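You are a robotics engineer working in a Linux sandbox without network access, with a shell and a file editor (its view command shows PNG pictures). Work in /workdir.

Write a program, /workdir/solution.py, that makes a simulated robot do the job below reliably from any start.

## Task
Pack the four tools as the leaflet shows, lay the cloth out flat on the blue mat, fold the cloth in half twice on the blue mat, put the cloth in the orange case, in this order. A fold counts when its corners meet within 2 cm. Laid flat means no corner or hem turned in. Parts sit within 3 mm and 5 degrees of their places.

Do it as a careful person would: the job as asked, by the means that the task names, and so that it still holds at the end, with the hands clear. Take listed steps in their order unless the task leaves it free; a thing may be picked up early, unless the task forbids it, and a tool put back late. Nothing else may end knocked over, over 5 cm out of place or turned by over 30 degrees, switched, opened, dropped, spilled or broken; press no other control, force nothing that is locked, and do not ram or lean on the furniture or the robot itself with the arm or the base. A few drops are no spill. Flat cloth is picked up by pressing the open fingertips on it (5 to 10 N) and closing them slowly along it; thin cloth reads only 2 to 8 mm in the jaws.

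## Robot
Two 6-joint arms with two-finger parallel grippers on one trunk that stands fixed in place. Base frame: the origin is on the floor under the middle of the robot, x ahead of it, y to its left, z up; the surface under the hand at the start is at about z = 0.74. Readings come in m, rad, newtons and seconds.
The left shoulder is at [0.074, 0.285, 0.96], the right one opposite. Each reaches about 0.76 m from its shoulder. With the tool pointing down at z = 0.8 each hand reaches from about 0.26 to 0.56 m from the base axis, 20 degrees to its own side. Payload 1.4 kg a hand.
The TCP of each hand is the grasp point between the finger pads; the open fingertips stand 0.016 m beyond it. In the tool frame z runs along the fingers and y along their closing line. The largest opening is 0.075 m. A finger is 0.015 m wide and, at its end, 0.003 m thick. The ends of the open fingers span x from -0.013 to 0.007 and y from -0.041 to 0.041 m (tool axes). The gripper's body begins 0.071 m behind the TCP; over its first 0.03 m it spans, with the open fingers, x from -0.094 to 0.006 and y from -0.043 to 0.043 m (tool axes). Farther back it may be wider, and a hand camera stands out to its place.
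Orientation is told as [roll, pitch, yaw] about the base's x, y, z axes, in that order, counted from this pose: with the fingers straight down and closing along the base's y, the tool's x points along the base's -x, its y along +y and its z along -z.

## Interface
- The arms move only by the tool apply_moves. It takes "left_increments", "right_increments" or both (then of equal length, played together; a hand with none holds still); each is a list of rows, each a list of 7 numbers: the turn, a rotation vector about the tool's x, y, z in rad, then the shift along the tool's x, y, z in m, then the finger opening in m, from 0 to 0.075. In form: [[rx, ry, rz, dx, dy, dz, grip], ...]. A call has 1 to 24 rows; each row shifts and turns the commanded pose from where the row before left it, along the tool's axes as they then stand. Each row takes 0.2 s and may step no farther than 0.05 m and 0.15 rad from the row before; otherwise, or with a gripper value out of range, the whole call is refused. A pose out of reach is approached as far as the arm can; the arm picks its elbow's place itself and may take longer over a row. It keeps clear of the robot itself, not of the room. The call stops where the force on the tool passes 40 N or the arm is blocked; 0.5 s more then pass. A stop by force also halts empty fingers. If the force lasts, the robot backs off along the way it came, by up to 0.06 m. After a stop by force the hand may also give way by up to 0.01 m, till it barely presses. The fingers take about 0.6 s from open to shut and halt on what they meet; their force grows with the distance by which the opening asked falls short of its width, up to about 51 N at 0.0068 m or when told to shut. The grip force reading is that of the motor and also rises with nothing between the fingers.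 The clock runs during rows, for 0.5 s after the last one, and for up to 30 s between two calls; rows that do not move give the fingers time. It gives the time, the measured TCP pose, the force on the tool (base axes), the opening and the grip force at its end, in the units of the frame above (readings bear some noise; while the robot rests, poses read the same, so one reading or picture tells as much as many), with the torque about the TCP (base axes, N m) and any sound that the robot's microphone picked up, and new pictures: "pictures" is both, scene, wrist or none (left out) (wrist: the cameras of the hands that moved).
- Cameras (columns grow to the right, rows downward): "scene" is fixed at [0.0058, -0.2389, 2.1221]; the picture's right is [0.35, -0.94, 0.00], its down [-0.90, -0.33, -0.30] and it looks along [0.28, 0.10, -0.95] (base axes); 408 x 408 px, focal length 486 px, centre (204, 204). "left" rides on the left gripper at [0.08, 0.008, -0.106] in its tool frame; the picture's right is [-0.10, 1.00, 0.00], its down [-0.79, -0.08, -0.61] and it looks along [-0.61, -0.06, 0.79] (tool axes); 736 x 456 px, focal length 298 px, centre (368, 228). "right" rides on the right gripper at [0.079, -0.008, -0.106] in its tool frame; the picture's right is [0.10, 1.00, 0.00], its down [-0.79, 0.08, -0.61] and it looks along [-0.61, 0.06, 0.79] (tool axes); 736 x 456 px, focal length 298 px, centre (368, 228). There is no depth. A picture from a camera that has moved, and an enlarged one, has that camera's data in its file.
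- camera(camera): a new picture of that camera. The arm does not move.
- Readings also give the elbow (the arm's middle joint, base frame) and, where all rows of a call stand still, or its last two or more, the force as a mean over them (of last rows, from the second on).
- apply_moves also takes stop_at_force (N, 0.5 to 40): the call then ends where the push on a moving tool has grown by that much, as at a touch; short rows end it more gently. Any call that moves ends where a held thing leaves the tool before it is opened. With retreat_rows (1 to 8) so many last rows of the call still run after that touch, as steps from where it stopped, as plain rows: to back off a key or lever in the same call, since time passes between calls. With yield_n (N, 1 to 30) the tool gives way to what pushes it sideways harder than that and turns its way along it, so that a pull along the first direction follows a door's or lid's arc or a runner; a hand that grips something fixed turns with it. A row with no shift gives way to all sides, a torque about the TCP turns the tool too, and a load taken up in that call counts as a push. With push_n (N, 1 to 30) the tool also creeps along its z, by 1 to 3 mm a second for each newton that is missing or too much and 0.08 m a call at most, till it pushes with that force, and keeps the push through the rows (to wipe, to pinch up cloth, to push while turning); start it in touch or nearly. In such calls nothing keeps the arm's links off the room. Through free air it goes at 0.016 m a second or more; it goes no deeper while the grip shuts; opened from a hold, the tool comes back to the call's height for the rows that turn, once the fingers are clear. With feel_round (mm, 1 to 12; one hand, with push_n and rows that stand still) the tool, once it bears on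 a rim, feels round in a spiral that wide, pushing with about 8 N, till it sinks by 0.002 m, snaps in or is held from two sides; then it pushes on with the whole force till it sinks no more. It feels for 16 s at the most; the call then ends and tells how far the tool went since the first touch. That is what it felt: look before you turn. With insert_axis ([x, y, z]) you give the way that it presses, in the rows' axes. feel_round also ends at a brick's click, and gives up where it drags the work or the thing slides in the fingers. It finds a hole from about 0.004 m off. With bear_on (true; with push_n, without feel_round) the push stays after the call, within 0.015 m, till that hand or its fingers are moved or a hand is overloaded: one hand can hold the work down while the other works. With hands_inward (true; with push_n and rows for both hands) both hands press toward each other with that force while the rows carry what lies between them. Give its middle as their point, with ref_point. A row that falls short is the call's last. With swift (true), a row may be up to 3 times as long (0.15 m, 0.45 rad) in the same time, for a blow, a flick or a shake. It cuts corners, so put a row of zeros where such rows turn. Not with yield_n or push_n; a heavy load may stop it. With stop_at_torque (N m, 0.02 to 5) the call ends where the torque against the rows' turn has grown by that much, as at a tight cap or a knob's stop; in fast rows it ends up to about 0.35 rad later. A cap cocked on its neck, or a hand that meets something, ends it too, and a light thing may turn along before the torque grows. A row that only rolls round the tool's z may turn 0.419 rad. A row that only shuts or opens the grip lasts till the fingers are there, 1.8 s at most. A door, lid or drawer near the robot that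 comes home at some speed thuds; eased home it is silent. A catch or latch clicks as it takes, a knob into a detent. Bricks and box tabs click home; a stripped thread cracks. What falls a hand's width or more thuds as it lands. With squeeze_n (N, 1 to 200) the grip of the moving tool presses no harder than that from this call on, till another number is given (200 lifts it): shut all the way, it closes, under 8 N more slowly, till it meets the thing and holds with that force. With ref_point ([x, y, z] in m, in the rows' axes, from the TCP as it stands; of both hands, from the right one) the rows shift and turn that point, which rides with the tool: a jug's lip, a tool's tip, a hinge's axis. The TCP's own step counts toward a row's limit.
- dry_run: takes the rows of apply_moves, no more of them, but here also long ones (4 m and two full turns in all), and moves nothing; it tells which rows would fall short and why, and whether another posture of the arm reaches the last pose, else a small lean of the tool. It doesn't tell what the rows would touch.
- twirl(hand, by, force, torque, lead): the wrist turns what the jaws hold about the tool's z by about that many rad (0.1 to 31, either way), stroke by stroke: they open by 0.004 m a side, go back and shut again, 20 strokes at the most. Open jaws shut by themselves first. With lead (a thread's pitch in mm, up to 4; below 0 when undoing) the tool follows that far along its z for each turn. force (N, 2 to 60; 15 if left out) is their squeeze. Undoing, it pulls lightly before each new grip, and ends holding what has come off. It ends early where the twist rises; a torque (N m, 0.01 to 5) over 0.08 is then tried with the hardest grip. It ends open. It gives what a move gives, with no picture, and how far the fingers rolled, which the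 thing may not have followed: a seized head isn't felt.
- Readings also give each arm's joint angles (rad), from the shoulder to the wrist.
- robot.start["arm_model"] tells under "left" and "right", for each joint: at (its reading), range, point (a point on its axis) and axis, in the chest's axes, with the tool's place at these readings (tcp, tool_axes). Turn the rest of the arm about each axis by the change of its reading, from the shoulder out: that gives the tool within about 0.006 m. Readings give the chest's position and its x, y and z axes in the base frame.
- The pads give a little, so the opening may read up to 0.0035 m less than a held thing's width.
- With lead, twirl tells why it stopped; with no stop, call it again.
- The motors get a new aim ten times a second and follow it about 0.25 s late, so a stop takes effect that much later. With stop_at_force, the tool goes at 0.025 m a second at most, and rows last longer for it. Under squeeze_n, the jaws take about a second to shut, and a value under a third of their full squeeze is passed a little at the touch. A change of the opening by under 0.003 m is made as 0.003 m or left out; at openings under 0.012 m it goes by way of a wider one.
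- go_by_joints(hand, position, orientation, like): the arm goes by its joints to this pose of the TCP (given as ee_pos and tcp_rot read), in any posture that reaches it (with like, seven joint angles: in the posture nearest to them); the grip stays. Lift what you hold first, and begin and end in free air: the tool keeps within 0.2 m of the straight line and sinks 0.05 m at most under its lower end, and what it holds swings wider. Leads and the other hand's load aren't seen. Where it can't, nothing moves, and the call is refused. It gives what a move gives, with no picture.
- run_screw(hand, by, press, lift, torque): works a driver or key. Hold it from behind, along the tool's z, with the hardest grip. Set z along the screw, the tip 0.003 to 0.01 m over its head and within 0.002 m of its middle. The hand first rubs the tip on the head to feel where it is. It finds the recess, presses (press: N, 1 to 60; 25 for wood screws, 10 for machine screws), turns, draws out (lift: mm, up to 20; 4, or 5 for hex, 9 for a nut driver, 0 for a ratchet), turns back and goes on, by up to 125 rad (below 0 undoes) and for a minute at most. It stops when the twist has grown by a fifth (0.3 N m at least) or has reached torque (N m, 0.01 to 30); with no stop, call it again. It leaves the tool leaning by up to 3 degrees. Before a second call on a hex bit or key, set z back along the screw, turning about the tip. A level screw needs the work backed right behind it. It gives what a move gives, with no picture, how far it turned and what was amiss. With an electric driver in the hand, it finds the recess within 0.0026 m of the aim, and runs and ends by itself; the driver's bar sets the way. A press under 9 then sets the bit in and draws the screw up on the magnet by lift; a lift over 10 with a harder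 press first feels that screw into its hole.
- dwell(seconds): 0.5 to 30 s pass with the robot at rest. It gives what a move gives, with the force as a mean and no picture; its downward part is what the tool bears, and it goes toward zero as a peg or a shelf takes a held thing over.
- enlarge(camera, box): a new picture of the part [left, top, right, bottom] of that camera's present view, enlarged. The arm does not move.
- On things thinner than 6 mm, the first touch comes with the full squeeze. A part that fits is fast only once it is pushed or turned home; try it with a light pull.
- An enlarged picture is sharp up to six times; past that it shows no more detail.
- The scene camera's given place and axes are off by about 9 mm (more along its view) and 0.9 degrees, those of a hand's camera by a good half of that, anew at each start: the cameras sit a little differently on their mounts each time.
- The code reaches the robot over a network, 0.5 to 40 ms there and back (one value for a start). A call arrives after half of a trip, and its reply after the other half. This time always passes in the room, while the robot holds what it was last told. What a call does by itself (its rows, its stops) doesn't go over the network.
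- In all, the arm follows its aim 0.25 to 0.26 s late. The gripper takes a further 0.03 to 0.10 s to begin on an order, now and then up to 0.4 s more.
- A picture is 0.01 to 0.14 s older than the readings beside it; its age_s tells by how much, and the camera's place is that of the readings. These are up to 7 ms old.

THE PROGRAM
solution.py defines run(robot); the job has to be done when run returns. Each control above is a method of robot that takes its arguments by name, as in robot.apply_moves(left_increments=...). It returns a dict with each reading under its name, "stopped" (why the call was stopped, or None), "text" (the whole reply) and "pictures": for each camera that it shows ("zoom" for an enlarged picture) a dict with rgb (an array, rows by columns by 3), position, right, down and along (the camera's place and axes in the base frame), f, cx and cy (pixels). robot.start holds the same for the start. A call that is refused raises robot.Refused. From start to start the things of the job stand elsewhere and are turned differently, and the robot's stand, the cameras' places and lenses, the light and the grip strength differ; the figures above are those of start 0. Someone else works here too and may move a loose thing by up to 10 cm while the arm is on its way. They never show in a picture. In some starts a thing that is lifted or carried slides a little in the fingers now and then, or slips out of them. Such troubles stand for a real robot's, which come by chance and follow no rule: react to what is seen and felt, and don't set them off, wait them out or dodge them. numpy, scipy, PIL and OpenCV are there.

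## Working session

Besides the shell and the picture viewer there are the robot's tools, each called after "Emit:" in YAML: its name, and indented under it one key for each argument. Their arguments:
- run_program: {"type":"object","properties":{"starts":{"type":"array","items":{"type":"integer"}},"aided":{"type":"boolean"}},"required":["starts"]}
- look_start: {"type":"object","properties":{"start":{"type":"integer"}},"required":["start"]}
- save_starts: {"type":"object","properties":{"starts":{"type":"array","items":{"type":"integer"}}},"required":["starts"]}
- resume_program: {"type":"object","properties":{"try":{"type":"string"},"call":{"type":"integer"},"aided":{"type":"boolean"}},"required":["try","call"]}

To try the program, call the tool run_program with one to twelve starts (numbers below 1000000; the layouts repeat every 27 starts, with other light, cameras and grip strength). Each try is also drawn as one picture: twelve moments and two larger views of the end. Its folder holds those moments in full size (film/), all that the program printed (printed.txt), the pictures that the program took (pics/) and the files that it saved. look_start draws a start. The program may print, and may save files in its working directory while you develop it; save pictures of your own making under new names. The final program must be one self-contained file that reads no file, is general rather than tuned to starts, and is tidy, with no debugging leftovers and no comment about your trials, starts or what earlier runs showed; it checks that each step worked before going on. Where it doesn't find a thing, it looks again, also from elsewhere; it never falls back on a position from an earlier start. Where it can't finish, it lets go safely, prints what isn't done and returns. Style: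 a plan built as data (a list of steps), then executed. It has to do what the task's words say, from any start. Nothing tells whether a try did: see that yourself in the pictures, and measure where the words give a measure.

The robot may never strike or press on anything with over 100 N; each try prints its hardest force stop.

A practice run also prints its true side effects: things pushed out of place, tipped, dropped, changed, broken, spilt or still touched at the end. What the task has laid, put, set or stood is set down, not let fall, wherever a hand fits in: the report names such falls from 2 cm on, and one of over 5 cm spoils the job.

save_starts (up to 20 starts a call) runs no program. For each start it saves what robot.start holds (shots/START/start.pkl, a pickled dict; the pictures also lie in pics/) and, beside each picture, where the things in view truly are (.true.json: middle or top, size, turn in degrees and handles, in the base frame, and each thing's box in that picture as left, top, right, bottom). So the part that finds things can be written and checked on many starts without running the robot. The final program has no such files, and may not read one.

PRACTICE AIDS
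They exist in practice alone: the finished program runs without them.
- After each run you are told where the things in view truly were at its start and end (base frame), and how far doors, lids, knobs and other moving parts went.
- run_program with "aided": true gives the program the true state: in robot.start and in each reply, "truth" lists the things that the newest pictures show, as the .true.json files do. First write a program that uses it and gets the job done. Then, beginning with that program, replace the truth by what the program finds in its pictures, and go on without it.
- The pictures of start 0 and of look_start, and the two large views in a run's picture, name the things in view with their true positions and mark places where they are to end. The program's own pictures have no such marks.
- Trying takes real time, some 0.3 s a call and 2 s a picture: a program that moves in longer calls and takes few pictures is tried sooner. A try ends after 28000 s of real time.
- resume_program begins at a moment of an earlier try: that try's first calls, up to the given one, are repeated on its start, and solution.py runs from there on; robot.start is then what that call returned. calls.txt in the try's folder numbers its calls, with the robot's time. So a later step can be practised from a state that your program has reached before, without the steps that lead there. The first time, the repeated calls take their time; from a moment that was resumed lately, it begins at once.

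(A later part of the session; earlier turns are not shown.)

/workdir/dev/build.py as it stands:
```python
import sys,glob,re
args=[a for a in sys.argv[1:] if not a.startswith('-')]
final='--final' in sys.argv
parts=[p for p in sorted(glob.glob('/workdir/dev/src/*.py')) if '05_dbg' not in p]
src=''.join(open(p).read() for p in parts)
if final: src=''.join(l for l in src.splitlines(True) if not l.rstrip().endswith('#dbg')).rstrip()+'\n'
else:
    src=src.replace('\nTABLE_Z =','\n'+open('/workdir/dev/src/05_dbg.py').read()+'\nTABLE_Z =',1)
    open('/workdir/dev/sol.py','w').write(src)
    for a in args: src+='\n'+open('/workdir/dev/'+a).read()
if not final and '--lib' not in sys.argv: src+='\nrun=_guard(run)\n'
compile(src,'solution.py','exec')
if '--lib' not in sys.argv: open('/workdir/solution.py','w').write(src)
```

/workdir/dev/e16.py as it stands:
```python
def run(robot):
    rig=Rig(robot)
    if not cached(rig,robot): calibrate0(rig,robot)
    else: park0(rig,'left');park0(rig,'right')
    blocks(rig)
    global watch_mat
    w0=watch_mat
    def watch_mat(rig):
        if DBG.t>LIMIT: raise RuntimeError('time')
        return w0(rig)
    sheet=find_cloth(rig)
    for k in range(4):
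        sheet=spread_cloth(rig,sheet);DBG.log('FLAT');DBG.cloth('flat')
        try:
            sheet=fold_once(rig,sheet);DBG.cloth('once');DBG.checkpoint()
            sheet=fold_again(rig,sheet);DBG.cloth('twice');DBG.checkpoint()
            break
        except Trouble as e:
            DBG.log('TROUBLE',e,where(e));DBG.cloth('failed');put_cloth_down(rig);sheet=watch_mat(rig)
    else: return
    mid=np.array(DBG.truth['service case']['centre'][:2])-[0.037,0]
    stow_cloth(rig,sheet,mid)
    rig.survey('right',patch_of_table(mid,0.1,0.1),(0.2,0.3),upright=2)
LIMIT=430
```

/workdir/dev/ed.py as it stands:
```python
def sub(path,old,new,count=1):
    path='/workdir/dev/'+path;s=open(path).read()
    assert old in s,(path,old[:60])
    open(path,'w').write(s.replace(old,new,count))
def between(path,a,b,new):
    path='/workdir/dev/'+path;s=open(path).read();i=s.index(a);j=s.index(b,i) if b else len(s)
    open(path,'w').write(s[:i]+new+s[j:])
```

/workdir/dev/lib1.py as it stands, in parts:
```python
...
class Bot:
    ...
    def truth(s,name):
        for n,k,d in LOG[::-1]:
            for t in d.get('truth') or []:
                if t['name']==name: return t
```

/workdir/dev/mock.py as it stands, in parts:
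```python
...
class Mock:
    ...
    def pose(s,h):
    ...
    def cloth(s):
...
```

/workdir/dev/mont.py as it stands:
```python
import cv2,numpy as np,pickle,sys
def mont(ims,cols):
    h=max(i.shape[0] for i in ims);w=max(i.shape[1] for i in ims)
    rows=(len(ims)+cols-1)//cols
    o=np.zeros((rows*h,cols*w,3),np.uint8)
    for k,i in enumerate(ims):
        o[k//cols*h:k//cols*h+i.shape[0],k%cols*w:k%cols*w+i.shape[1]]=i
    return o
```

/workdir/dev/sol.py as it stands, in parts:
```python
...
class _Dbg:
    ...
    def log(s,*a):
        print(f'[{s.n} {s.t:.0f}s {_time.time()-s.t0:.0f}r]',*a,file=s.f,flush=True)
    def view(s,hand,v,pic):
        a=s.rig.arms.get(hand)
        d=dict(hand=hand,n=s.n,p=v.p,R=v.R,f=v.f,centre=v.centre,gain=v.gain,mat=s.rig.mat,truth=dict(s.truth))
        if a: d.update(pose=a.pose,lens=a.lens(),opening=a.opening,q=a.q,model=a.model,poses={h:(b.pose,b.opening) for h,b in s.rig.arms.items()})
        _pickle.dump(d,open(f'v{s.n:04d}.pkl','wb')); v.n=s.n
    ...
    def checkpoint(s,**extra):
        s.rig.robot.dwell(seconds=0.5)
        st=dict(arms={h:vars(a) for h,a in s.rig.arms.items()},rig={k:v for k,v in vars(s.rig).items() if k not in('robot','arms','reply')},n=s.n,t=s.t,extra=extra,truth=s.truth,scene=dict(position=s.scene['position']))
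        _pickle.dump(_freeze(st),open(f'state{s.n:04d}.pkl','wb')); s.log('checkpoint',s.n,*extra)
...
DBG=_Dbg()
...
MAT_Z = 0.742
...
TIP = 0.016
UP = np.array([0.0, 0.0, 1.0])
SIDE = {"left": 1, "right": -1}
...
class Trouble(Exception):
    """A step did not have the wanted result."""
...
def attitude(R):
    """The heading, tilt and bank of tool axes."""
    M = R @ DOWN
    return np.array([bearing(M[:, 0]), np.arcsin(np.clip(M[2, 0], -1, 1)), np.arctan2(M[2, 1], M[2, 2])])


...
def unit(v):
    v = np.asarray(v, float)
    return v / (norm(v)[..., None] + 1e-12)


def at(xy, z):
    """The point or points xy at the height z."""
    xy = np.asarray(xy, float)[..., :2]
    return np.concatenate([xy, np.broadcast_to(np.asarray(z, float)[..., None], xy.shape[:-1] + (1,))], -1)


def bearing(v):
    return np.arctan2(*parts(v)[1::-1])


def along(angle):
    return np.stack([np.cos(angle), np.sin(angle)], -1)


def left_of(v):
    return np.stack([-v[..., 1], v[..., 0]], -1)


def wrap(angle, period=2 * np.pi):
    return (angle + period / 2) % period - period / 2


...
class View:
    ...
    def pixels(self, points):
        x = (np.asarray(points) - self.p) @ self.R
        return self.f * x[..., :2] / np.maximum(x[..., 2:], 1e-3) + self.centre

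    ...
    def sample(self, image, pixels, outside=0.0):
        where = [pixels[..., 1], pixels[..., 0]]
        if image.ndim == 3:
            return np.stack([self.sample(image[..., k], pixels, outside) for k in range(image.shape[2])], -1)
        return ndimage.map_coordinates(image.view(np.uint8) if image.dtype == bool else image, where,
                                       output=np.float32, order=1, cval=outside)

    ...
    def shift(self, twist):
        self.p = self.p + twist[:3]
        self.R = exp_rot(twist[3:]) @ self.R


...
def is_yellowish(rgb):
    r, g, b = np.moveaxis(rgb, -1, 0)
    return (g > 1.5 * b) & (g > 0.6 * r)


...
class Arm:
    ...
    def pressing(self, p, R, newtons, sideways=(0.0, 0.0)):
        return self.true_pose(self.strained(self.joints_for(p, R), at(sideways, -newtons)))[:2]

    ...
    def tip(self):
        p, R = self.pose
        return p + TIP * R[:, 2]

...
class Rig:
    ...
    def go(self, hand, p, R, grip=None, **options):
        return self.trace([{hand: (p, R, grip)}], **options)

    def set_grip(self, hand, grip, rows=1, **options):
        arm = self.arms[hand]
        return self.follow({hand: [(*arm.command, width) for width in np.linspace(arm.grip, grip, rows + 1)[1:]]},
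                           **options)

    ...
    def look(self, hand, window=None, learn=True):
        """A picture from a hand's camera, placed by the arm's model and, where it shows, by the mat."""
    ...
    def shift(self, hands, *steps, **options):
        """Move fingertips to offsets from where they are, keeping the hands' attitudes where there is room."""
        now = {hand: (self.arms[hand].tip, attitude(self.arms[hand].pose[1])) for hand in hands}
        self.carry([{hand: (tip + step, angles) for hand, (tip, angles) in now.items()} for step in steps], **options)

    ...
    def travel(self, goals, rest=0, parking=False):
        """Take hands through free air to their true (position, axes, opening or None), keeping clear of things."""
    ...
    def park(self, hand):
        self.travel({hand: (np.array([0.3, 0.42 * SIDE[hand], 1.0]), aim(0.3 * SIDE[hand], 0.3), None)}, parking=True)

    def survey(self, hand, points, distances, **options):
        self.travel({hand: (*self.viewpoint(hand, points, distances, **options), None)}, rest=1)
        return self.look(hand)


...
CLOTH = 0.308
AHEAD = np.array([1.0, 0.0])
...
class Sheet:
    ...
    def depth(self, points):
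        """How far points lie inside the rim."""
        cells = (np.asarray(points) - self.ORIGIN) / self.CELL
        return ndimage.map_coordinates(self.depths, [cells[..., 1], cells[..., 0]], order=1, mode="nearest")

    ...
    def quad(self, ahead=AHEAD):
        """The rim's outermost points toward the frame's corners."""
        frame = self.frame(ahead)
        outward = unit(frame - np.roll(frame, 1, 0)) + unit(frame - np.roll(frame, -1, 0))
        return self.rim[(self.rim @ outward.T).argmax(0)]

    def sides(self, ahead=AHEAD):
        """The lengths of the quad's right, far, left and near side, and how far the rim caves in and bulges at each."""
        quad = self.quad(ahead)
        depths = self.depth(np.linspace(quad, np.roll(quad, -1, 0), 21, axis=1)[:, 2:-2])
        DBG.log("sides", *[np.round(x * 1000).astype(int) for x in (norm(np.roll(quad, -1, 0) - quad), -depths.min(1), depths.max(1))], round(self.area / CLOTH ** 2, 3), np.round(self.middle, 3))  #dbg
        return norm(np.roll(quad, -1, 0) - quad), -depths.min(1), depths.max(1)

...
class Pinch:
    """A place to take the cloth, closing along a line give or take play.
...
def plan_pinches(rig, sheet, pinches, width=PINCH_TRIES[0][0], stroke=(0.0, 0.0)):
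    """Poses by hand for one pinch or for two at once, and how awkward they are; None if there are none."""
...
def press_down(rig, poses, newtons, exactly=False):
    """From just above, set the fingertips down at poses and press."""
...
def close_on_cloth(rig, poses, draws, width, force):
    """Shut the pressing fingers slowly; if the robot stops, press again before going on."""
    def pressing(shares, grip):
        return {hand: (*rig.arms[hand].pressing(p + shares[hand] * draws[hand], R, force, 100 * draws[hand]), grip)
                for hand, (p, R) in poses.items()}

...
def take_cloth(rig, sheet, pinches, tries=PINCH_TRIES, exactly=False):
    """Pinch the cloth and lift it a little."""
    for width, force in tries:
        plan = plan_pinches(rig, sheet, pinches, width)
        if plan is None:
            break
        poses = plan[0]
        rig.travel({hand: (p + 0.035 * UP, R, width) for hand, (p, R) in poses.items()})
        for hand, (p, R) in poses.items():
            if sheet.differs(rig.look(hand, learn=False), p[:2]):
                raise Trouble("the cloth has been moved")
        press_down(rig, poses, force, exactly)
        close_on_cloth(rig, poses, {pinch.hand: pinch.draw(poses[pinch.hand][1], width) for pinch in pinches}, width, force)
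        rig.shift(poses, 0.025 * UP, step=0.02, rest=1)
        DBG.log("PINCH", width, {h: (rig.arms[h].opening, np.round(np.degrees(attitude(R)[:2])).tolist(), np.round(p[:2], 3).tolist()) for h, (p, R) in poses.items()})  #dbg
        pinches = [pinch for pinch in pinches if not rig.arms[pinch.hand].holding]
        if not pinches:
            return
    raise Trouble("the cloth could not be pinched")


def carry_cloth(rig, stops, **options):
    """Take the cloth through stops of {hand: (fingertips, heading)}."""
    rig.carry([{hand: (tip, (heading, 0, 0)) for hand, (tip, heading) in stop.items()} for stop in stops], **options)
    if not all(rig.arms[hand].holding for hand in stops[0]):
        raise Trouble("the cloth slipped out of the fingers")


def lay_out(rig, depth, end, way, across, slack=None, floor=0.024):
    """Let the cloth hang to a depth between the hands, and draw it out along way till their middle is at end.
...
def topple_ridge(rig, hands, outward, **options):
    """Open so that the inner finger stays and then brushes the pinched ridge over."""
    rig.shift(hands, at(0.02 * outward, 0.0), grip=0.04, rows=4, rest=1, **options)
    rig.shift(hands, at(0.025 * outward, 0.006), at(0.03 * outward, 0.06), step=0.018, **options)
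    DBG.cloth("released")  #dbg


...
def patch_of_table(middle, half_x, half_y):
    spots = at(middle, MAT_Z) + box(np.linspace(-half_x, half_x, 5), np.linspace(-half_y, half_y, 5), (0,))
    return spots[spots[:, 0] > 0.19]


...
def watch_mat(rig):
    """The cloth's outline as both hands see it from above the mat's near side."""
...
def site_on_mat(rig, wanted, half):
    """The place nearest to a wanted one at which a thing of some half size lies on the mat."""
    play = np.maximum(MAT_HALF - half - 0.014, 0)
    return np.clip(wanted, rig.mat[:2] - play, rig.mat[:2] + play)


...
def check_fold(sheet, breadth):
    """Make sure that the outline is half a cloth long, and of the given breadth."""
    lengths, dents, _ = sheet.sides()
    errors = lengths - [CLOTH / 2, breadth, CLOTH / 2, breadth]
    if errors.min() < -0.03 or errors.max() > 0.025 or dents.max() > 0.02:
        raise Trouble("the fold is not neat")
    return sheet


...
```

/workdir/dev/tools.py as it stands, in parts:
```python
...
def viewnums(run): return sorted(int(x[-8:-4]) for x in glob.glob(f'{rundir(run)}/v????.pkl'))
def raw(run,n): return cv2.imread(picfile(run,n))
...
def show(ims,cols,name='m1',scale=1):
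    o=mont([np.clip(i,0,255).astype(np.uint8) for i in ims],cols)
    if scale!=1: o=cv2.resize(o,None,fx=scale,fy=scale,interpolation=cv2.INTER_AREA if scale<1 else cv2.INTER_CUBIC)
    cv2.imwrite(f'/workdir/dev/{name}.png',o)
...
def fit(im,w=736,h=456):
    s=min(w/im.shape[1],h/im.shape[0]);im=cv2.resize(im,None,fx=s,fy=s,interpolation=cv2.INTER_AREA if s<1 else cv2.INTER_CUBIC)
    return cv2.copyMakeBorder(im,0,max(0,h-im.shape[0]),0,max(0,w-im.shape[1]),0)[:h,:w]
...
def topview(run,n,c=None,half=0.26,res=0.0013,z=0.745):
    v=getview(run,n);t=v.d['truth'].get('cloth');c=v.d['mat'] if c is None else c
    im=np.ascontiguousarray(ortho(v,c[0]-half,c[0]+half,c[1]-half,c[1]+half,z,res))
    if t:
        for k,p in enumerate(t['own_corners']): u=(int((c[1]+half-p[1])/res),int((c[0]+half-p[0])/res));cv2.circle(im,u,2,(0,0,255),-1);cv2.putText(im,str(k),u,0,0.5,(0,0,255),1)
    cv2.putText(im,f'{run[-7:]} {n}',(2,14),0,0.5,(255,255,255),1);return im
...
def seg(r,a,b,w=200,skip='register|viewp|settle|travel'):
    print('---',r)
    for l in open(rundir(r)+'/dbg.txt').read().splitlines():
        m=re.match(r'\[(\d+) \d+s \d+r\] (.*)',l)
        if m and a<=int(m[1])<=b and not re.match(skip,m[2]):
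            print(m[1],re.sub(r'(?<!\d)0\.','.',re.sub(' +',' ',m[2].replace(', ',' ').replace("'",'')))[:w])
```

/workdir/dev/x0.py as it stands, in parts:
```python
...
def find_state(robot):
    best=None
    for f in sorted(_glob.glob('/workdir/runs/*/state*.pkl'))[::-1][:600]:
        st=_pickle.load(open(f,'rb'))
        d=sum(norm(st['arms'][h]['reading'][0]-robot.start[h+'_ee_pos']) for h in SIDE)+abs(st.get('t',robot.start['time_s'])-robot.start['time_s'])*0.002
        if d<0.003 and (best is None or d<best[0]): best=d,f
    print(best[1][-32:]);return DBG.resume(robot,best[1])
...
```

```bash
cd /workdir/dev; cat > src/75_fold.py <<'E'
# ------------------------------------------------ folding and stowing the cloth

WIDE, FIRM = 0.066, 8.5
SLANT = along(np.radians(55))


def check_fold(sheet, ahead, breadth):
    """Make sure that the outline is half a cloth long toward ahead, and of the given breadth."""
    lengths, dents, _ = sheet.sides(ahead)
    errors = lengths - [CLOTH / 2, breadth, CLOTH / 2, breadth]
    if errors.min() < -0.03 or errors.max() > 0.025 or dents.max() > 0.02:
        raise Trouble("the fold is not neat")
    return sheet


def fold_once(rig, sheet):
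    """Lift the cloth by its middle line and lay it down doubled, at a slant that lets both hands get at it again."""
    near_right, far_right, far_left, near_left = sheet.quad()
    middles = {"right": (near_right + far_right) / 2, "left": (near_left + far_left) / 2}
    across = unit(middles["left"] - middles["right"])
    take_cloth(rig, sheet, [Pinch(hand, middles[hand] - 0.014 * SIDE[hand] * across, left_of(across), -2 * SIDE[hand] * across,
                                  play=0.1, leeway=0.0) for hand in SIDE], [(WIDE, FIRM)], exactly=True)
    DBG.cloth("pinched"); rig.look("left", learn=False); rig.look("right", learn=False)  #dbg
    site = site_on_mat(rig, [0.385, 0.02 + rig.mat[1] / 3], (np.abs(left_of(SLANT)) / 2 + SLANT / 4) * CLOTH)
    lay_out(rig, CLOTH / 2 - 0.015, site + (CLOTH / 4 - 0.015) * SLANT, SLANT, left_of(SLANT), slack=-0.004, floor=0.008)
    topple_ridge(rig, SIDE, SLANT)
    return watch_mat(rig)


def edge_seen(view, spot, inward):
    """Where the cloth begins on the line through a spot, by the mean of the places of two open fingers."""
    steps = np.arange(-0.04, 0.06, 0.0005)
    lines = spot + np.multiply.outer([-WIDE / 2, WIDE / 2], left_of(inward))[:, None] + steps[:, None] * inward
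    yellow = view.sample(is_yellowish(view.rgb), view.pixels(at(lines, MAT_Z + 0.001))) > 0.5
    if not yellow.any(1).all() or yellow[:, 0].any():
        raise Trouble("the cloth has been moved")
    return spot + steps[yellow.argmax(1)].mean() * inward


def bare_lower_layer(rig, R, edge, inward):
    """Push the upper layer back from the doubled cloth's open edge. Gives the middle of the lower layer's edge."""
    arm, bared = rig.arms["right"], 0.0
    edge = edge_seen(rig.look("right", learn=False), edge, inward)
    for _ in range(3):
        p = toe_pose(edge + (0.024 + bared) * inward, R)
        press_down(rig, {"right": (p, R)}, 5.0)
        start = arm.tip[:2]
        stroke = max(0.014 - bared, 0.008) * inward
        rig.go("right", *arm.pressing(p + at(stroke, 0.0), R, 5.0, 2.0 * inward), step=0.007, rest=1)
        pushed = (arm.tip[:2] - start) @ inward
        rig.go("right", toe_pose(edge + 0.02 * inward, R) + 0.025 * UP, R, step=0.02, rest=1)
        before, edge = edge, edge_seen(rig.look("right", learn=False), edge, inward)
        bared = max(bared + pushed - (edge - before) @ inward, 0.0)
        DBG.log("bared", round(pushed, 4), round(bared, 4)); DBG.cloth("bared")  #dbg
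        if bared > 0.011:
            return edge
    raise Trouble("the lower layer could not be bared")


def toe_pose(spot, R):
    """The TCP's place when the narrow side of the fingertips stands on the mat at a spot."""
    return at(spot, MAT_Z) - R @ [0.0075, 0.0, TIP]


def fold_again(rig, sheet):
    """Lift the doubled cloth by its short middle line and lay it down in four layers.

    A pinch takes only the layer that it stands on, so at the open edge it has to stand on the lower one.
    """
    frame = sheet.frame(SLANT)
    edge, crease = (frame[0] + frame[3]) / 2, (frame[1] + frame[2]) / 2
    inward = unit(crease - edge)
    crease = crease + min(sheet.depth([crease])[0], 0) * inward
    plan = plan_pinches(rig, sheet, [
        Pinch("right", edge + 0.014 * inward, left_of(inward), 2 * inward, play=0.1, leeway=0.0, tilt=0.4),
        Pinch("left", crease - 0.014 * inward, left_of(inward), -0.5 * inward, play=0.1, leeway=0.0)], WIDE, 0.02 * inward)
    if plan is None:
        raise Trouble("the hands have no room at the doubled cloth")
    poses = plan[0]
    rig.travel({hand: (p + 0.035 * UP, R, WIDE) for hand, (p, R) in poses.items()}, rest=1)
    R = poses["right"][1]
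    edge = bare_lower_layer(rig, R, edge, inward)
    poses["right"] = toe_pose(edge + 0.006 * inward, R), R
    press_down(rig, poses, FIRM, exactly=True)
    rig.look("right", learn=False); rig.look("left", learn=False)  #dbg
    close_on_cloth(rig, poses, dict.fromkeys(SIDE, np.zeros(3)), WIDE, FIRM)
    rig.shift(poses, 0.025 * UP, step=0.02, rest=1)
    DBG.cloth("pinched"); rig.look("right", learn=False); rig.look("left", learn=False); DBG.checkpoint()  #dbg
    way = -left_of(along(np.radians(70)))
    site = site_on_mat(rig, [0.38, -0.02], CLOTH / 4 + 0.03)
    lay_out(rig, CLOTH / 2 - 0.015, site + (CLOTH / 4 - 0.015) * way, way, left_of(way), slack=-0.004, floor=0.008)
    rig.look("right", learn=False); rig.look("left", learn=False); DBG.checkpoint()  #dbg
    rig.shift(SIDE, np.zeros(3), grip=0.03, rows=2, rest=1)
    rig.shift(SIDE, 0.07 * UP, step=0.018)
    DBG.cloth("released")  #dbg
    return watch_mat(rig)
E
cat > e18.py <<'E'
def corners(t):
    c=np.array(DBG.truth['cloth']['own_corners']);print(t,(c*1000).round().astype(int).tolist(),DBG.truth['cloth']['lies_open'])
def run(robot):
    rig,ex=find_state(robot)
    sheet=watch_mat(rig)
    sheet=fold_once(rig,sheet);corners('once');sheet.sides(SLANT);DBG.checkpoint()
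    sheet=fold_again(rig,sheet);corners('twice');sheet.sides();DBG.checkpoint()
E
python build.py x0.py e18.py && python mock.py 026_start11:110 026_start25:125; cat /tmp/mock/dbg.txt | cut -c1-200 | grep -v "settle\|register"
```

```text
r/runs/026_start11/state0110.pkl
once [[487, -69, 744], [575, 58, 744], [323, 234, 744], [234, 108, 744]] 0.97
twice [[278, -20, 744], [423, -72, 744], [475, 73, 744], [330, 125, 744]] 0.97
026_start11:110 sim 262 cpu 7
r/runs/026_start25/state0125.pkl
once [[468, -139, 744], [556, -13, 744], [303, 163, 744], [215, 37, 744]] 0.97
twice [[278, -65, 744], [422, -118, 744], [475, 27, 744], [331, 80, 744]] 0.97
026_start25:125 sim 287 cpu 7
[125 0s 0r] travel ['left', 'right'] 0.0 0.032 0.053
[128 229s 0r] viewpoint right [ 0.48 -0.1   0.89] [-0.47 -0.06 -0.85] 1.0
[128 229s 0r] travel ['right'] 0.0 0.026 0.047
[130 231s 1r] plan [[268.0, 0.0], [88.0, 0.0]] 0.0 -0.0
[130 231s 1r] travel ['left', 'right'] 0.0 0.002 0.016
[135 238s 1r] pressed {'left': [-5.0, 4.0, 0.0], 'right': [-5.0, -3.0, 0.0]}
[136 239s 1r] shut {'left': (0.002, [-5.0, 4.0, 0.0]), 'right': (0.002, [-5.0, -3.0, 0.0])}
[137 240s 1r] PINCH 0.066 {'left': (0.002, [-92.0, 0.0], [0.396, 0.122]), 'right': (0.002, [88.0, 0.0], [0.387, -0.153])}
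[137 240s 1r] cloth pinched [[243, 147, 743], [234, -159, 753], [533, -173, 753], [551, 132, 743]] 0.97 0.758
[140 244s 2r] cloth hung [[243, 147, 743], [234, -159, 753], [533, -173, 753], [551, 132, 743]] 0.97 0.758
[141 246s 2r] cloth laid [[243, 147, 743], [234, -159, 753], [533, -173, 753], [551, 132, 743]] 0.97 0.758
[143 249s 2r] cloth released [[468, -139, 744], [556, -13, 744], [303, 163, 744], [215, 37, 744]] 0.97 0.758
[143 249s 3r] travel ['left', 'right'] 0.14 0.005 0.026
[146 254s 3r] viewpoint right [ 0.48 -0.09  0.89] [-0.46 -0.06 -0.85] 1.0
[146 254s 3r] travel ['right'] 0.0 0.022 0.043
[148 257s 4r] sides [149 304 151 303] [ 1 -2 -3 -2] [2 5 4 3] 0.499 [0.385 0.012]
[149 257s 4r] checkpoint 149
[149 257s 4r] plan [[56.0, 34.0], [236.0, 18.0]] 0.02 0.15
[149 257s 4r] travel ['right', 'left'] 1.12 0.003 0.014
[153 265s 4r] pressed {'right': [-4.0, -5.0, -4.0]}
[156 268s 4r] bared 0.0183 0.0188
[156 268s 4r] cloth bared [[468, -139, 744], [556, -13, 744], [303, 163, 744], [215, 37, 744]] 0.97 0.758
[158 271s 4r] pressed {'right': [-6.0, -3.0, -2.0], 'left': [-6.0, 6.0, -2.0]}
[161 272s 4r] shut {'right': (0.002, [-6.0, -3.0, -2.0]), 'left': (0.002, [-6.0, 6.0, -2.0])}
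[162 273s 5r] cloth pinched [[468, -139, 744], [556, -13, 744], [303, 163, 744], [215, 37, 744]] 0.97 0.758
[165 274s 5r] checkpoint 165
[166 277s 5r] cloth hung [[468, -139, 744], [556, -13, 744], [303, 163, 744], [215, 37, 744]] 0.97 0.758
[167 280s 5r] cloth laid [[468, -139, 744], [556, -13, 744], [303, 163, 744], [215, 37, 744]] 0.97 0.758
[170 281s 6r] checkpoint 170
[172 283s 6r] cloth released [[278, -65, 744], [422, -118, 744], [475, 27, 744], [331, 80, 744]] 0.97 0.758
[172 283s 6r] travel ['left', 'right'] 0.25 0.004 0.02
[175 287s 7r] sides [150 151 152 149] [-2 -1 -2 -1] [3 3 3 2] 0.25 [ 0.376 -0.019]
[176 287s 7r] checkpoint 176
```

Emit:
resume_program:
  try: "026_start11"
  call: 110
  aided: true

```text
start 11: the program ran to its end; ended at 284 s after 49 calls; force stops 0; side effects: none; picture: runs/032_start11/film.png
truly, at the start (base frame, m): screen spray middle [0.571, -0.297, 0.793], turned -78.0 degrees; module puller middle [0.688, -0.241, 0.772], turned -71.0 degrees; dusting brush middle [0.489, -0.422, 0.785], turned 62.0 degrees; pocket torch middle [0.608, -0.353, 0.782], turned -149.0 degrees; cloth middle [0.45, 0.437, 0.76], its own corners [[0.341, 0.499, 0.745], [0.382, 0.421, 0.741], [0.483, 0.364, 0.741], [0.459, 0.512, 0.741]], 25% lying open; blue mat top [0.41, 0.11, 0.742], turned -90.0 degrees; orange case top [0.338, -0.225, 0.744], turned -90.0 degrees; service case middle [0.375, -0.225, 0.758], turned -90.0 degrees; brush holder middle [0.57, -0.195, 0.749], turned -90.0 degrees
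truly, at the end (base frame, m): screen spray middle [0.571, -0.297, 0.793], turned -78.0 degrees; module puller middle [0.688, -0.241, 0.772], turned -71.0 degrees; dusting brush middle [0.489, -0.422, 0.785], turned 62.0 degrees; pocket torch middle [0.608, -0.353, 0.782], turned -149.0 degrees; cloth middle [0.379, 0.025, 0.746], its own corners [[0.291, -0.036, 0.75], [0.3, -0.03, 0.756], [0.297, -0.016, 0.743], [0.291, -0.019, 0.744]], 27% lying open; blue mat top [0.41, 0.11, 0.742], turned -90.0 degrees; orange case top [0.338, -0.225, 0.744], turned -90.0 degrees; service case middle [0.375, -0.225, 0.758], turned -90.0 degrees; brush holder middle [0.57, -0.195, 0.749], turned -90.0 degrees
r/runs/026_start11/state0110.pkl
once [[227, 100, 747], [228, 97, 756], [476, -83, 753], [478, -83, 743]] 0.51
twice [[291, -36, 750], [300, -30, 756], [297, -16, 743], [291, -19, 744]] 0.27
```

```bash
cd /workdir/dev; cat > q.py <<'E'
from tools import *
r=sys.argv[1];a=int(sys.argv[2]) if len(sys.argv)>2 else 0
seg(r,a,999)
N=[n for n in viewnums(r) if n>=a];print(N)
ims=[raw(r,n)[20:420,70:670].copy() for n in N]
for i,n in zip(ims,N): cv2.putText(i,str(n),(5,25),0,0.9,(255,255,255),2)
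show(ims,4,scale=0.72)
E
python q.py 032_start11 125
```

```text
--- 032_start11
125 cloth laid [[227 100 747] [229 96 756] [475 -84 752] [478 -84 743]] .49 .77
127 cloth released [[227 100 747] [228 97 756] [476 -83 753] [478 -83 743]] .51 .757
130 sides [148 315 153 304] [ 7 2 -5 -5] [ 1 2 12 8] .518 [.39 .067]
131 checkpoint 131
131 plan [[55.0 33.0] [235.0 20.0]] .03 .15
134 pressed {right: [-2.0 -4.0 1.0]}
137 bared .0135 .0112
137 cloth bared [[228 100 748] [233 94 755] [475 -81 753] [478 -83 743]] .51 .756
141 pressed {right: [-4.0 -5.0 -1.0] left: [-3.0 .0 -.0]}
144 shut {right: (.0027 [-2.0 -3.0 -1.0]) left: (.0023 [-2.0 -1.0 -.0])}
145 cloth pinched [[246 62 750] [257 60 755] [446 -59 752] [452 -65 743]] .4 .789
148 checkpoint 148
149 cloth hung [[201 8 809] [200 15 818] [241 13 798] [235 7 796]] .09 .944
150 cloth laid [[292 -36 751] [302 -29 756] [297 -16 743] [291 -19 744]] .24 .774
153 checkpoint 153
155 cloth released [[291 -36 750] [300 -30 756] [297 -16 743] [291 -19 744]] .27 .767
158 sides [140 135 159 150] [-4 -3 -4 -5] [11 12 20 7] .272 [.38 .027]
159 checkpoint 159
[129, 130, 133, 137, 142, 143, 146, 147, 151, 152, 157, 158]
```

View /workdir/dev/m1.png

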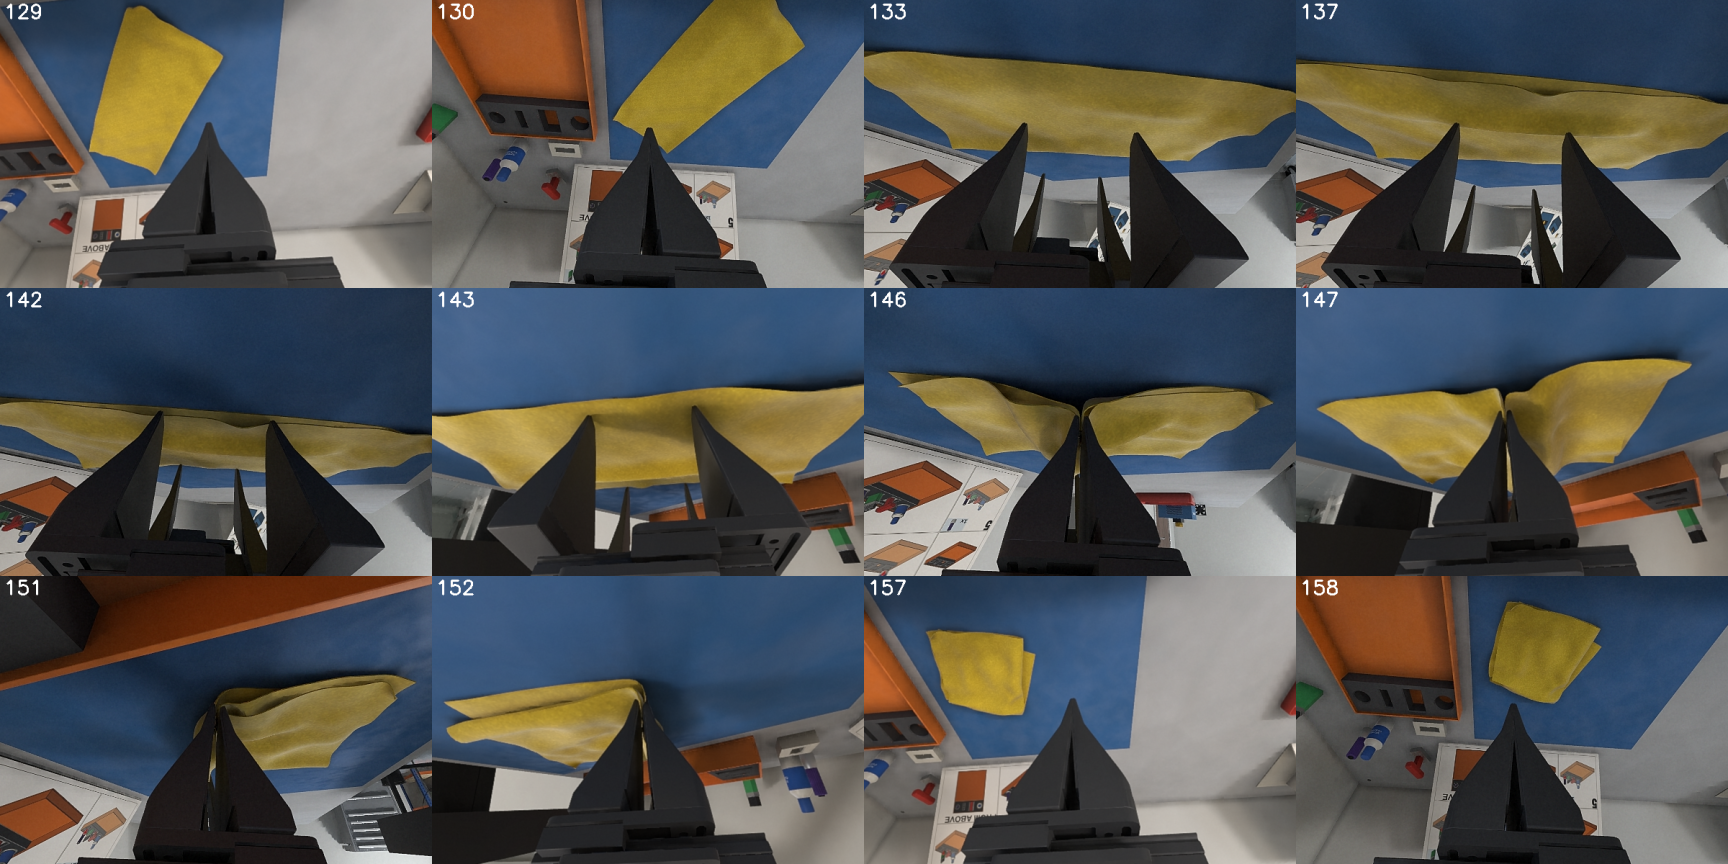

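```bash
cd /workdir/dev; cat > q2.py <<'E'
from tools import *
r='032_start11'
ims=[raw(r,n)[40:330,120:620] for n in (142,143,146,147,151,152)]
ims=[cv2.resize(i,None,fx=1.5,fy=1.5,interpolation=cv2.INTER_CUBIC) for i in ims]
t=[fit(topview(r,n,np.array([0.385,0.05]),0.2,0.0006),750,435) for n in (130,158)]
show(ims+t,2)
E
python q2.py
```

```text
(no output)
```

View /workdir/dev/m1.png

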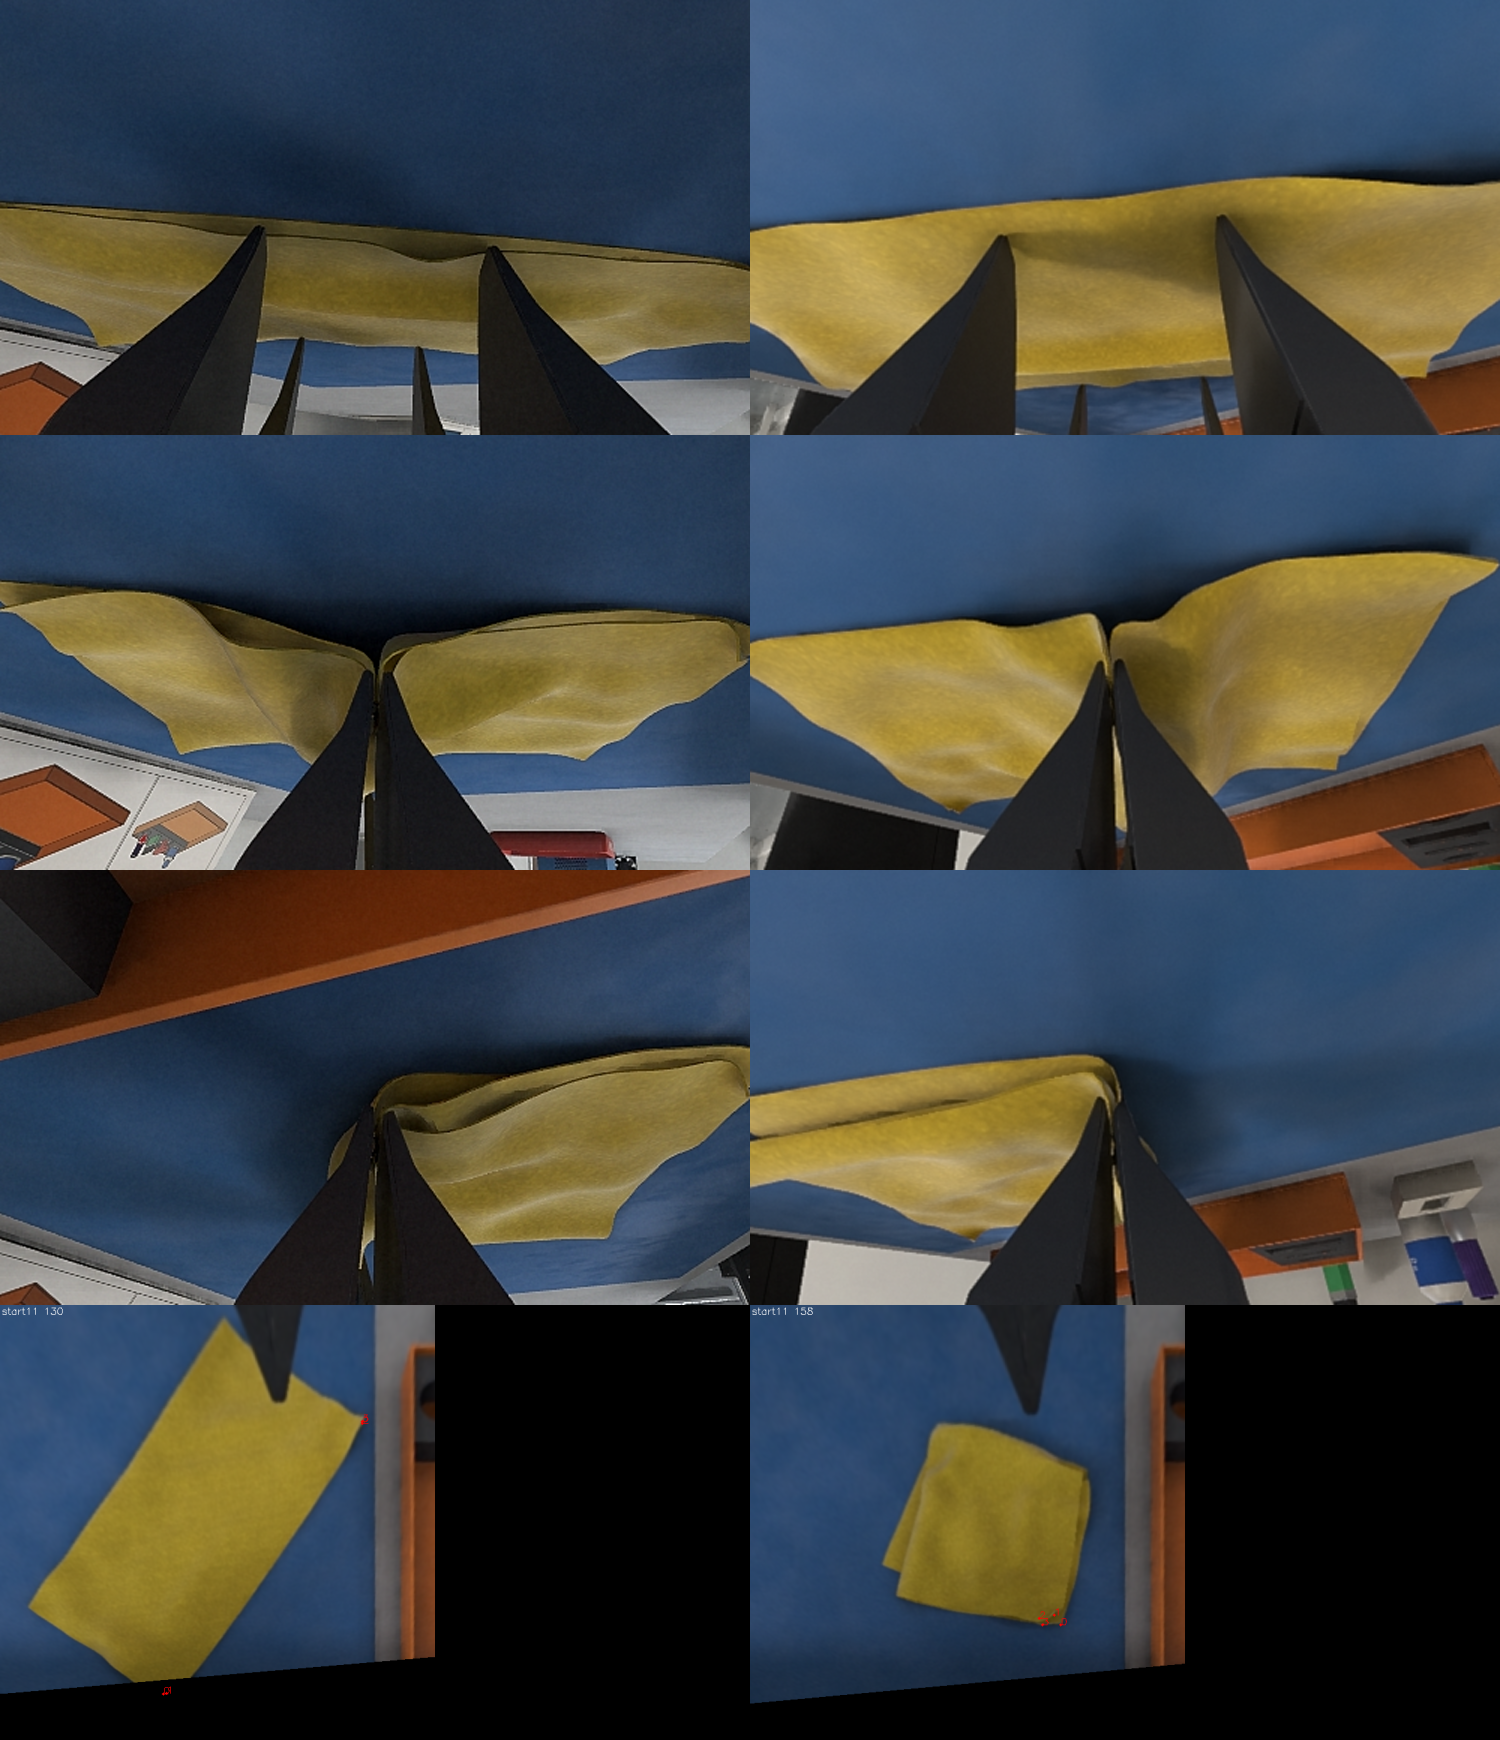

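```bash
cd /workdir/dev; python - <<'E'
from ed import *
sub('src/75_fold.py','''for hand, (p, R) in poses.items()}, rest=1)
    R = poses["right"][1]''','''for hand, (p, R) in poses.items()}, rest=1)
    rig.set_grip("left", CREASE_W)
    R = poses["right"][1]''')
sub('src/75_fold.py','SLANT = ','CREASE_W = 0.054\nSLANT = ')
open('src/75_fold.py','a').write('''

def stow_cloth(rig, sheet, middle):
    """Take the folded cloth by the middle of its spine and lay it in the case."""
    rig.park("left")
    right, left = sheet.quad(-left_of(along(np.radians(70))))[1:3]
    inward = left_of(unit(left - right))
    spine = (left + right) / 2
    spine = spine - sheet.depth([spine])[0] * inward
    take_cloth(rig, sheet, [Pinch("right", spine - 0.02 * inward, inward, -2 * left_of(inward), from_side=True, play=0.1, leeway=0.0)],
               ((0.042, 4.0), (0.056, 7.0)), exactly=True)
    rig.look("right", learn=False); DBG.cloth("taken")  #dbg
    arm, way, depth = rig.arms["right"], -left_of(AHEAD), CLOTH / 2 - 0.015
    heading, tip = attitude(arm.pose[1])[0], arm.tip
    last = heading + wrap(bearing(way) - bearing(-inward))
    carry_cloth(rig, [{"right": stop} for stop in (
        (tip + at(0.2 * depth * inward, 0.5 * depth), heading), (at(tip[:2] + 0.4 * depth * inward, MAT_Z + depth + 0.06), heading))], step=0.025, rest=1)
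    rig.survey("left", [arm.tip, arm.tip - depth * UP], (0.25, 0.35), upright=-0.5); DBG.cloth("packet hung")  #dbg
    rig.look("right", learn=False)  #dbg
    carry_cloth(rig, [{"right": (at(middle - 0.065 * way, MAT_Z + depth + 0.06), last)}], step=0.025, rest=2)
    carry_cloth(rig, [{"right": (at(middle + y * way, MAT_Z + z), last)} for y, z in (
        (-0.065, depth + 0.02), (-0.04, 0.8 * depth), (0.0, 0.5 * depth), (0.04, 0.03), (0.06, 0.014))], step=0.018)
    rig.look("right", learn=False); DBG.cloth("in case")  #dbg
    rig.shift(["right"], at(0.008 * way, 0.0), grip=0.022, rows=2, rest=1)
    rig.shift(["right"], at(0.008 * way, 0.008), at(0.008 * way, 0.08), step=0.018)
    DBG.cloth("stowed")  #dbg
''')
open('e18.py','a').write('''    mid=np.array(DBG.truth['service case']['centre'][:2])-[0.037,0]
    stow_cloth(rig,sheet,mid);rig.survey('right',patch_of_table(mid,0.1,0.1),(0.2,0.3),upright=2);corners('end')
''')
E
python build.py x0.py e18.py && python mock.py 026_start11:110 026_start25:125; tail -22 /tmp/mock/dbg.txt | cut -c1-200 | grep -v "settle\|register"
```

```text
r/runs/026_start11/state0110.pkl
once [[487, -69, 744], [575, 58, 744], [323, 234, 744], [234, 108, 744]] 0.97
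twice [[278, -20, 744], [423, -72, 744], [475, 73, 744], [330, 125, 744]] 0.97
end [[263, -300, 744], [413, -300, 744], [413, -150, 744], [263, -150, 744]] 0.97
026_start11:110 sim 291 cpu 8
r/runs/026_start25/state0125.pkl
once [[468, -139, 744], [556, -13, 744], [303, 163, 744], [215, 37, 744]] 0.97
twice [[278, -65, 744], [422, -118, 744], [475, 27, 744], [331, 80, 744]] 0.97
end [[213, -450, 744], [363, -450, 744], [363, -300, 744], [213, -300, 744]] 0.97
026_start25:125 sim 316 cpu 7
[173 284s 6r] travel ['left', 'right'] 0.25 0.004 0.02
[176 287s 6r] sides [150 151 152 149] [-2 -1 -2 -1] [3 3 3 2] 0.25 [ 0.376 -0.019]
[177 288s 6r] checkpoint 177
[177 288s 6r] travel ['left'] 0.0 0.033 0.054
[178 290s 6r] plan [[69.0, 0.0]] 0.0 0.0
[178 290s 6r] travel ['right'] 0.0 0.004 0.016
[182 295s 6r] pressed {'right': [-2.0, -2.0, -0.0]}
[183 297s 6r] shut {'right': (0.002, [-13.0, 0.0, -0.0])}
[184 298s 6r] PINCH 0.042 {'right': (0.002, [69.0, 0.0], [0.44, -0.042])}
[185 298s 6r] cloth taken [[278, -65, 744], [422, -118, 744], [475, 27, 744], [331, 80, 744]] 0.97 0.758
[186 301s 6r] viewpoint left [0.32 0.11 0.85] [-1.64 -1.18 -0.02] 0.5
[186 301s 6r] travel ['left'] 0.0 0.034 0.055
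[188 304s 6r] cloth packet hung [[278, -65, 744], [422, -118, 744], [475, 27, 744], [331, 80, 744]] 0.97 0.758
[192 312s 7r] cloth in case [[278, -65, 744], [422, -118, 744], [475, 27, 744], [331, 80, 744]] 0.97 0.758
[194 315s 7r] cloth stowed [[213, -450, 744], [363, -450, 744], [363, -300, 744], [213, -300, 744]] 0.97 0.758
[194 315s 7r] viewpoint right [ 0.37 -0.35  0.91] [-0.73  0.44  0.58] 0.95
[194 315s 7r] travel ['right'] 0.0 0.012 0.033
```

Emit:
resume_program:
  try: "026_start11"
  call: 110
  aided: true

```text
start 11: the program ran to its end; ended at 312 s after 70 calls; force stops 0; side effects: none; picture: runs/033_start11/film.png
truly, at the start (base frame, m): screen spray middle [0.571, -0.297, 0.793], turned -78.0 degrees; module puller middle [0.688, -0.241, 0.772], turned -71.0 degrees; dusting brush middle [0.489, -0.422, 0.785], turned 62.0 degrees; pocket torch middle [0.608, -0.353, 0.782], turned -149.0 degrees; cloth middle [0.45, 0.437, 0.76], its own corners [[0.341, 0.499, 0.745], [0.382, 0.421, 0.741], [0.483, 0.364, 0.741], [0.459, 0.512, 0.741]], 25% lying open; blue mat top [0.41, 0.11, 0.742], turned -90.0 degrees; orange case top [0.338, -0.225, 0.744], turned -90.0 degrees; service case middle [0.375, -0.225, 0.758], turned -90.0 degrees; brush holder middle [0.57, -0.195, 0.749], turned -90.0 degrees
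truly, at the end (base frame, m): screen spray middle [0.571, -0.297, 0.793], turned -78.0 degrees; module puller middle [0.688, -0.241, 0.772], turned -71.0 degrees; dusting brush middle [0.489, -0.422, 0.785], turned 62.0 degrees; pocket torch middle [0.608, -0.353, 0.782], turned -149.0 degrees; cloth middle [0.36, -0.185, 0.765], its own corners [[0.353, -0.078, 0.743], [0.318, -0.149, 0.772], [0.343, -0.144, 0.745], [0.421, -0.079, 0.763]], 24% lying open; orange case top [0.338, -0.225, 0.744], turned -90.0 degrees; service case middle [0.375, -0.225, 0.758], turned -90.0 degrees; case leaflet middle [0.729, 0.025, 0.873], turned -90.0 degrees; brush holder middle [0.57, -0.195, 0.749], turned -90.0 degrees
r/runs/026_start11/state0110.pkl
once [[228, 95, 748], [231, 99, 758], [478, -82, 753], [486, -78, 743]] 0.51
twice [[282, -16, 747], [283, 12, 753], [305, 11, 742], [296, 23, 743]] 0.25
end [[353, -78, 743], [318, -149, 772], [343, -144, 745], [421, -79, 763]] 0.24
```

Emit:
resume_program:
  try: "026_start25"
  call: 125
  aided: true

```text
start 25: the program ran to its end; ended at 290 s after 47 calls; force stops 0; side effects: screen cloth is still touched; picture: runs/034_start25/film.png
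truly, at the start (base frame, m): screen spray middle [0.729, -0.4, 0.793], turned 149.0 degrees; module puller middle [0.536, -0.54, 0.772], turned 120.0 degrees; dusting brush middle [0.585, -0.384, 0.785], turned -17.0 degrees; pocket torch middle [0.596, -0.29, 0.782], turned 98.0 degrees; cloth middle [0.357, 0.32, 0.757], its own corners [[0.227, 0.315, 0.745], [0.3, 0.292, 0.74], [0.446, 0.263, 0.743], [0.423, 0.455, 0.741]], 33% lying open; blue mat top [0.36, -0.04, 0.742], turned -90.0 degrees; orange case top [0.288, -0.375, 0.744], turned -90.0 degrees; service case middle [0.325, -0.375, 0.758], turned -90.0 degrees; brush holder middle [0.52, -0.345, 0.749], turned -90.0 degrees; case leaflet middle [0.689, -0.037, 0.873], turned -91.0 degrees
truly, at the end (base frame, m): screen spray middle [0.729, -0.4, 0.793], turned 149.0 degrees; module puller middle [0.536, -0.54, 0.772], turned 120.0 degrees; dusting brush middle [0.585, -0.384, 0.785], turned -17.0 degrees; pocket torch middle [0.596, -0.29, 0.782], turned 98.0 degrees; cloth middle [0.249, -0.011, 0.837], its own corners [[0.2, -0.078, 0.806], [0.228, -0.018, 0.789], [0.248, -0.051, 0.767], [0.259, -0.071, 0.814]], 11% lying open; blue mat top [0.36, -0.04, 0.742], turned -90.0 degrees; service case middle [0.325, -0.375, 0.758], turned -90.0 degrees; case leaflet middle [0.689, -0.037, 0.873], turned -91.0 degrees
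r/runs/026_start25/state0125.pkl
once [[214, 29, 743], [479, -131, 758], [508, -145, 744], [226, -15, 743]] 0.5
EXC Trouble('the cloth slipped out of the fingers') [72, 1708, 1627, 1246, 1224]
```

```bash
cd /workdir/dev; python q.py 033_start11 143; cp m1.png m2.png; python q.py 034_start25 135
```

```text
--- 033_start11
144 shut {right: (.0021 [-7.0 .0 -.0]) left: (.0019 [-2.0 -.0 -.0])}
145 cloth pinched [[240 81 752] [258 72 755] [445 -64 747] [464 -62 743]] .41 .785
148 checkpoint 148
149 cloth hung [[212 14 790] [217 32 792] [267 18 801] [268 29 788]] .11 .939
150 cloth laid [[283 -15 748] [287 12 754] [306 11 743] [297 23 743]] .23 .78
153 checkpoint 153
155 cloth released [[282 -16 747] [283 12 753] [305 11 742] [296 23 743]] .25 .78
158 sides [148 119 154 150] [-6 -3 -2 -5] [13 8 12 15] .258 [.377 .033]
159 checkpoint 159
160 plan [[66.0 1.0]] .0 .0
166 pressed {right: [-1.0 1.0 2.0]}
167 shut {right: (.008 [6.0 -5.0 3.0])}
168 PINCH .042 {right: (.0063 [66.0 1.0] [.449 .008])}
169 cloth taken [[283 -15 747] [291 8 756] [305 11 743] [296 23 743]] .24 .788
172 cloth packet hung [[357 70 748] [342 41 786] [411 18 783] [393 77 743]] .11 .957
176 cloth in case [[353 -78 743] [320 -151 774] [344 -146 745] [421 -78 766]] .24 .796
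178 cloth stowed [[353 -78 743] [318 -149 772] [343 -144 745] [421 -79 763]] .24 .794
[143, 146, 147, 151, 152, 157, 158, 162, 169, 172, 173, 176, 180]
--- 034_start25
135 pressed {left: [-1.0 -1.0 1.0] right: [-2.0 -.0 1.0]}
136 shut {left: (.0021 [-2.0 -.0 1.0]) right: (.0067 [-2.0 -.0 1.0])}
137 PINCH .066 {left: (.0021 [-92.0 .0] [.394 .121]) right: (.0021 [88.0 .0] [.386 -.157])}
137 cloth pinched [[272 147 743] [264 -163 755] [495 -190 743] [543 119 743]] .83 .779
140 cloth hung [[208 -41 807] [458 -217 810] [493 -204 807] [243 -23 772]] .12 .944
141 cloth laid [[213 31 743] [472 -139 756] [508 -145 745] [226 -16 743]] .47 .775
143 cloth released [[214 29 743] [479 -131 758] [508 -145 744] [226 -15 743]] .5 .774
148 sides [122 312 135 337] [-2 2 2 -9] [ 5 9 3 26] .522 [ .387 -.006]
149 checkpoint 149
149 plan [[59.0 27.0] [239.0 18.0]] .02 .12
154 pressed {right: [-3.0 -5.0 2.0]}
157 bared .0153 .0151
157 cloth bared [[219 26 743] [481 -127 756] [508 -145 744] [226 -15 743]] .5 .773
161 pressed {right: [-6.0 -3.0 1.0] left: [-1.0 .0 .0]}
164 shut {right: (.0021 [-15.0 2.0 1.0]) left: (.0 [-11.0 7.0 .0])}
165 !! STOP stopped in row 4 (left hand): the held thing left the tool; the commanded pose is now the measured one
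168 cloth pinched [[223 11 743] [461 -118 755] [468 -145 745] [240 -35 743]] .46 .789
171 checkpoint 171
172 Traceback (most recent call last):
[138, 139, 145, 146, 148, 153, 157, 162, 163, 169, 170]
```

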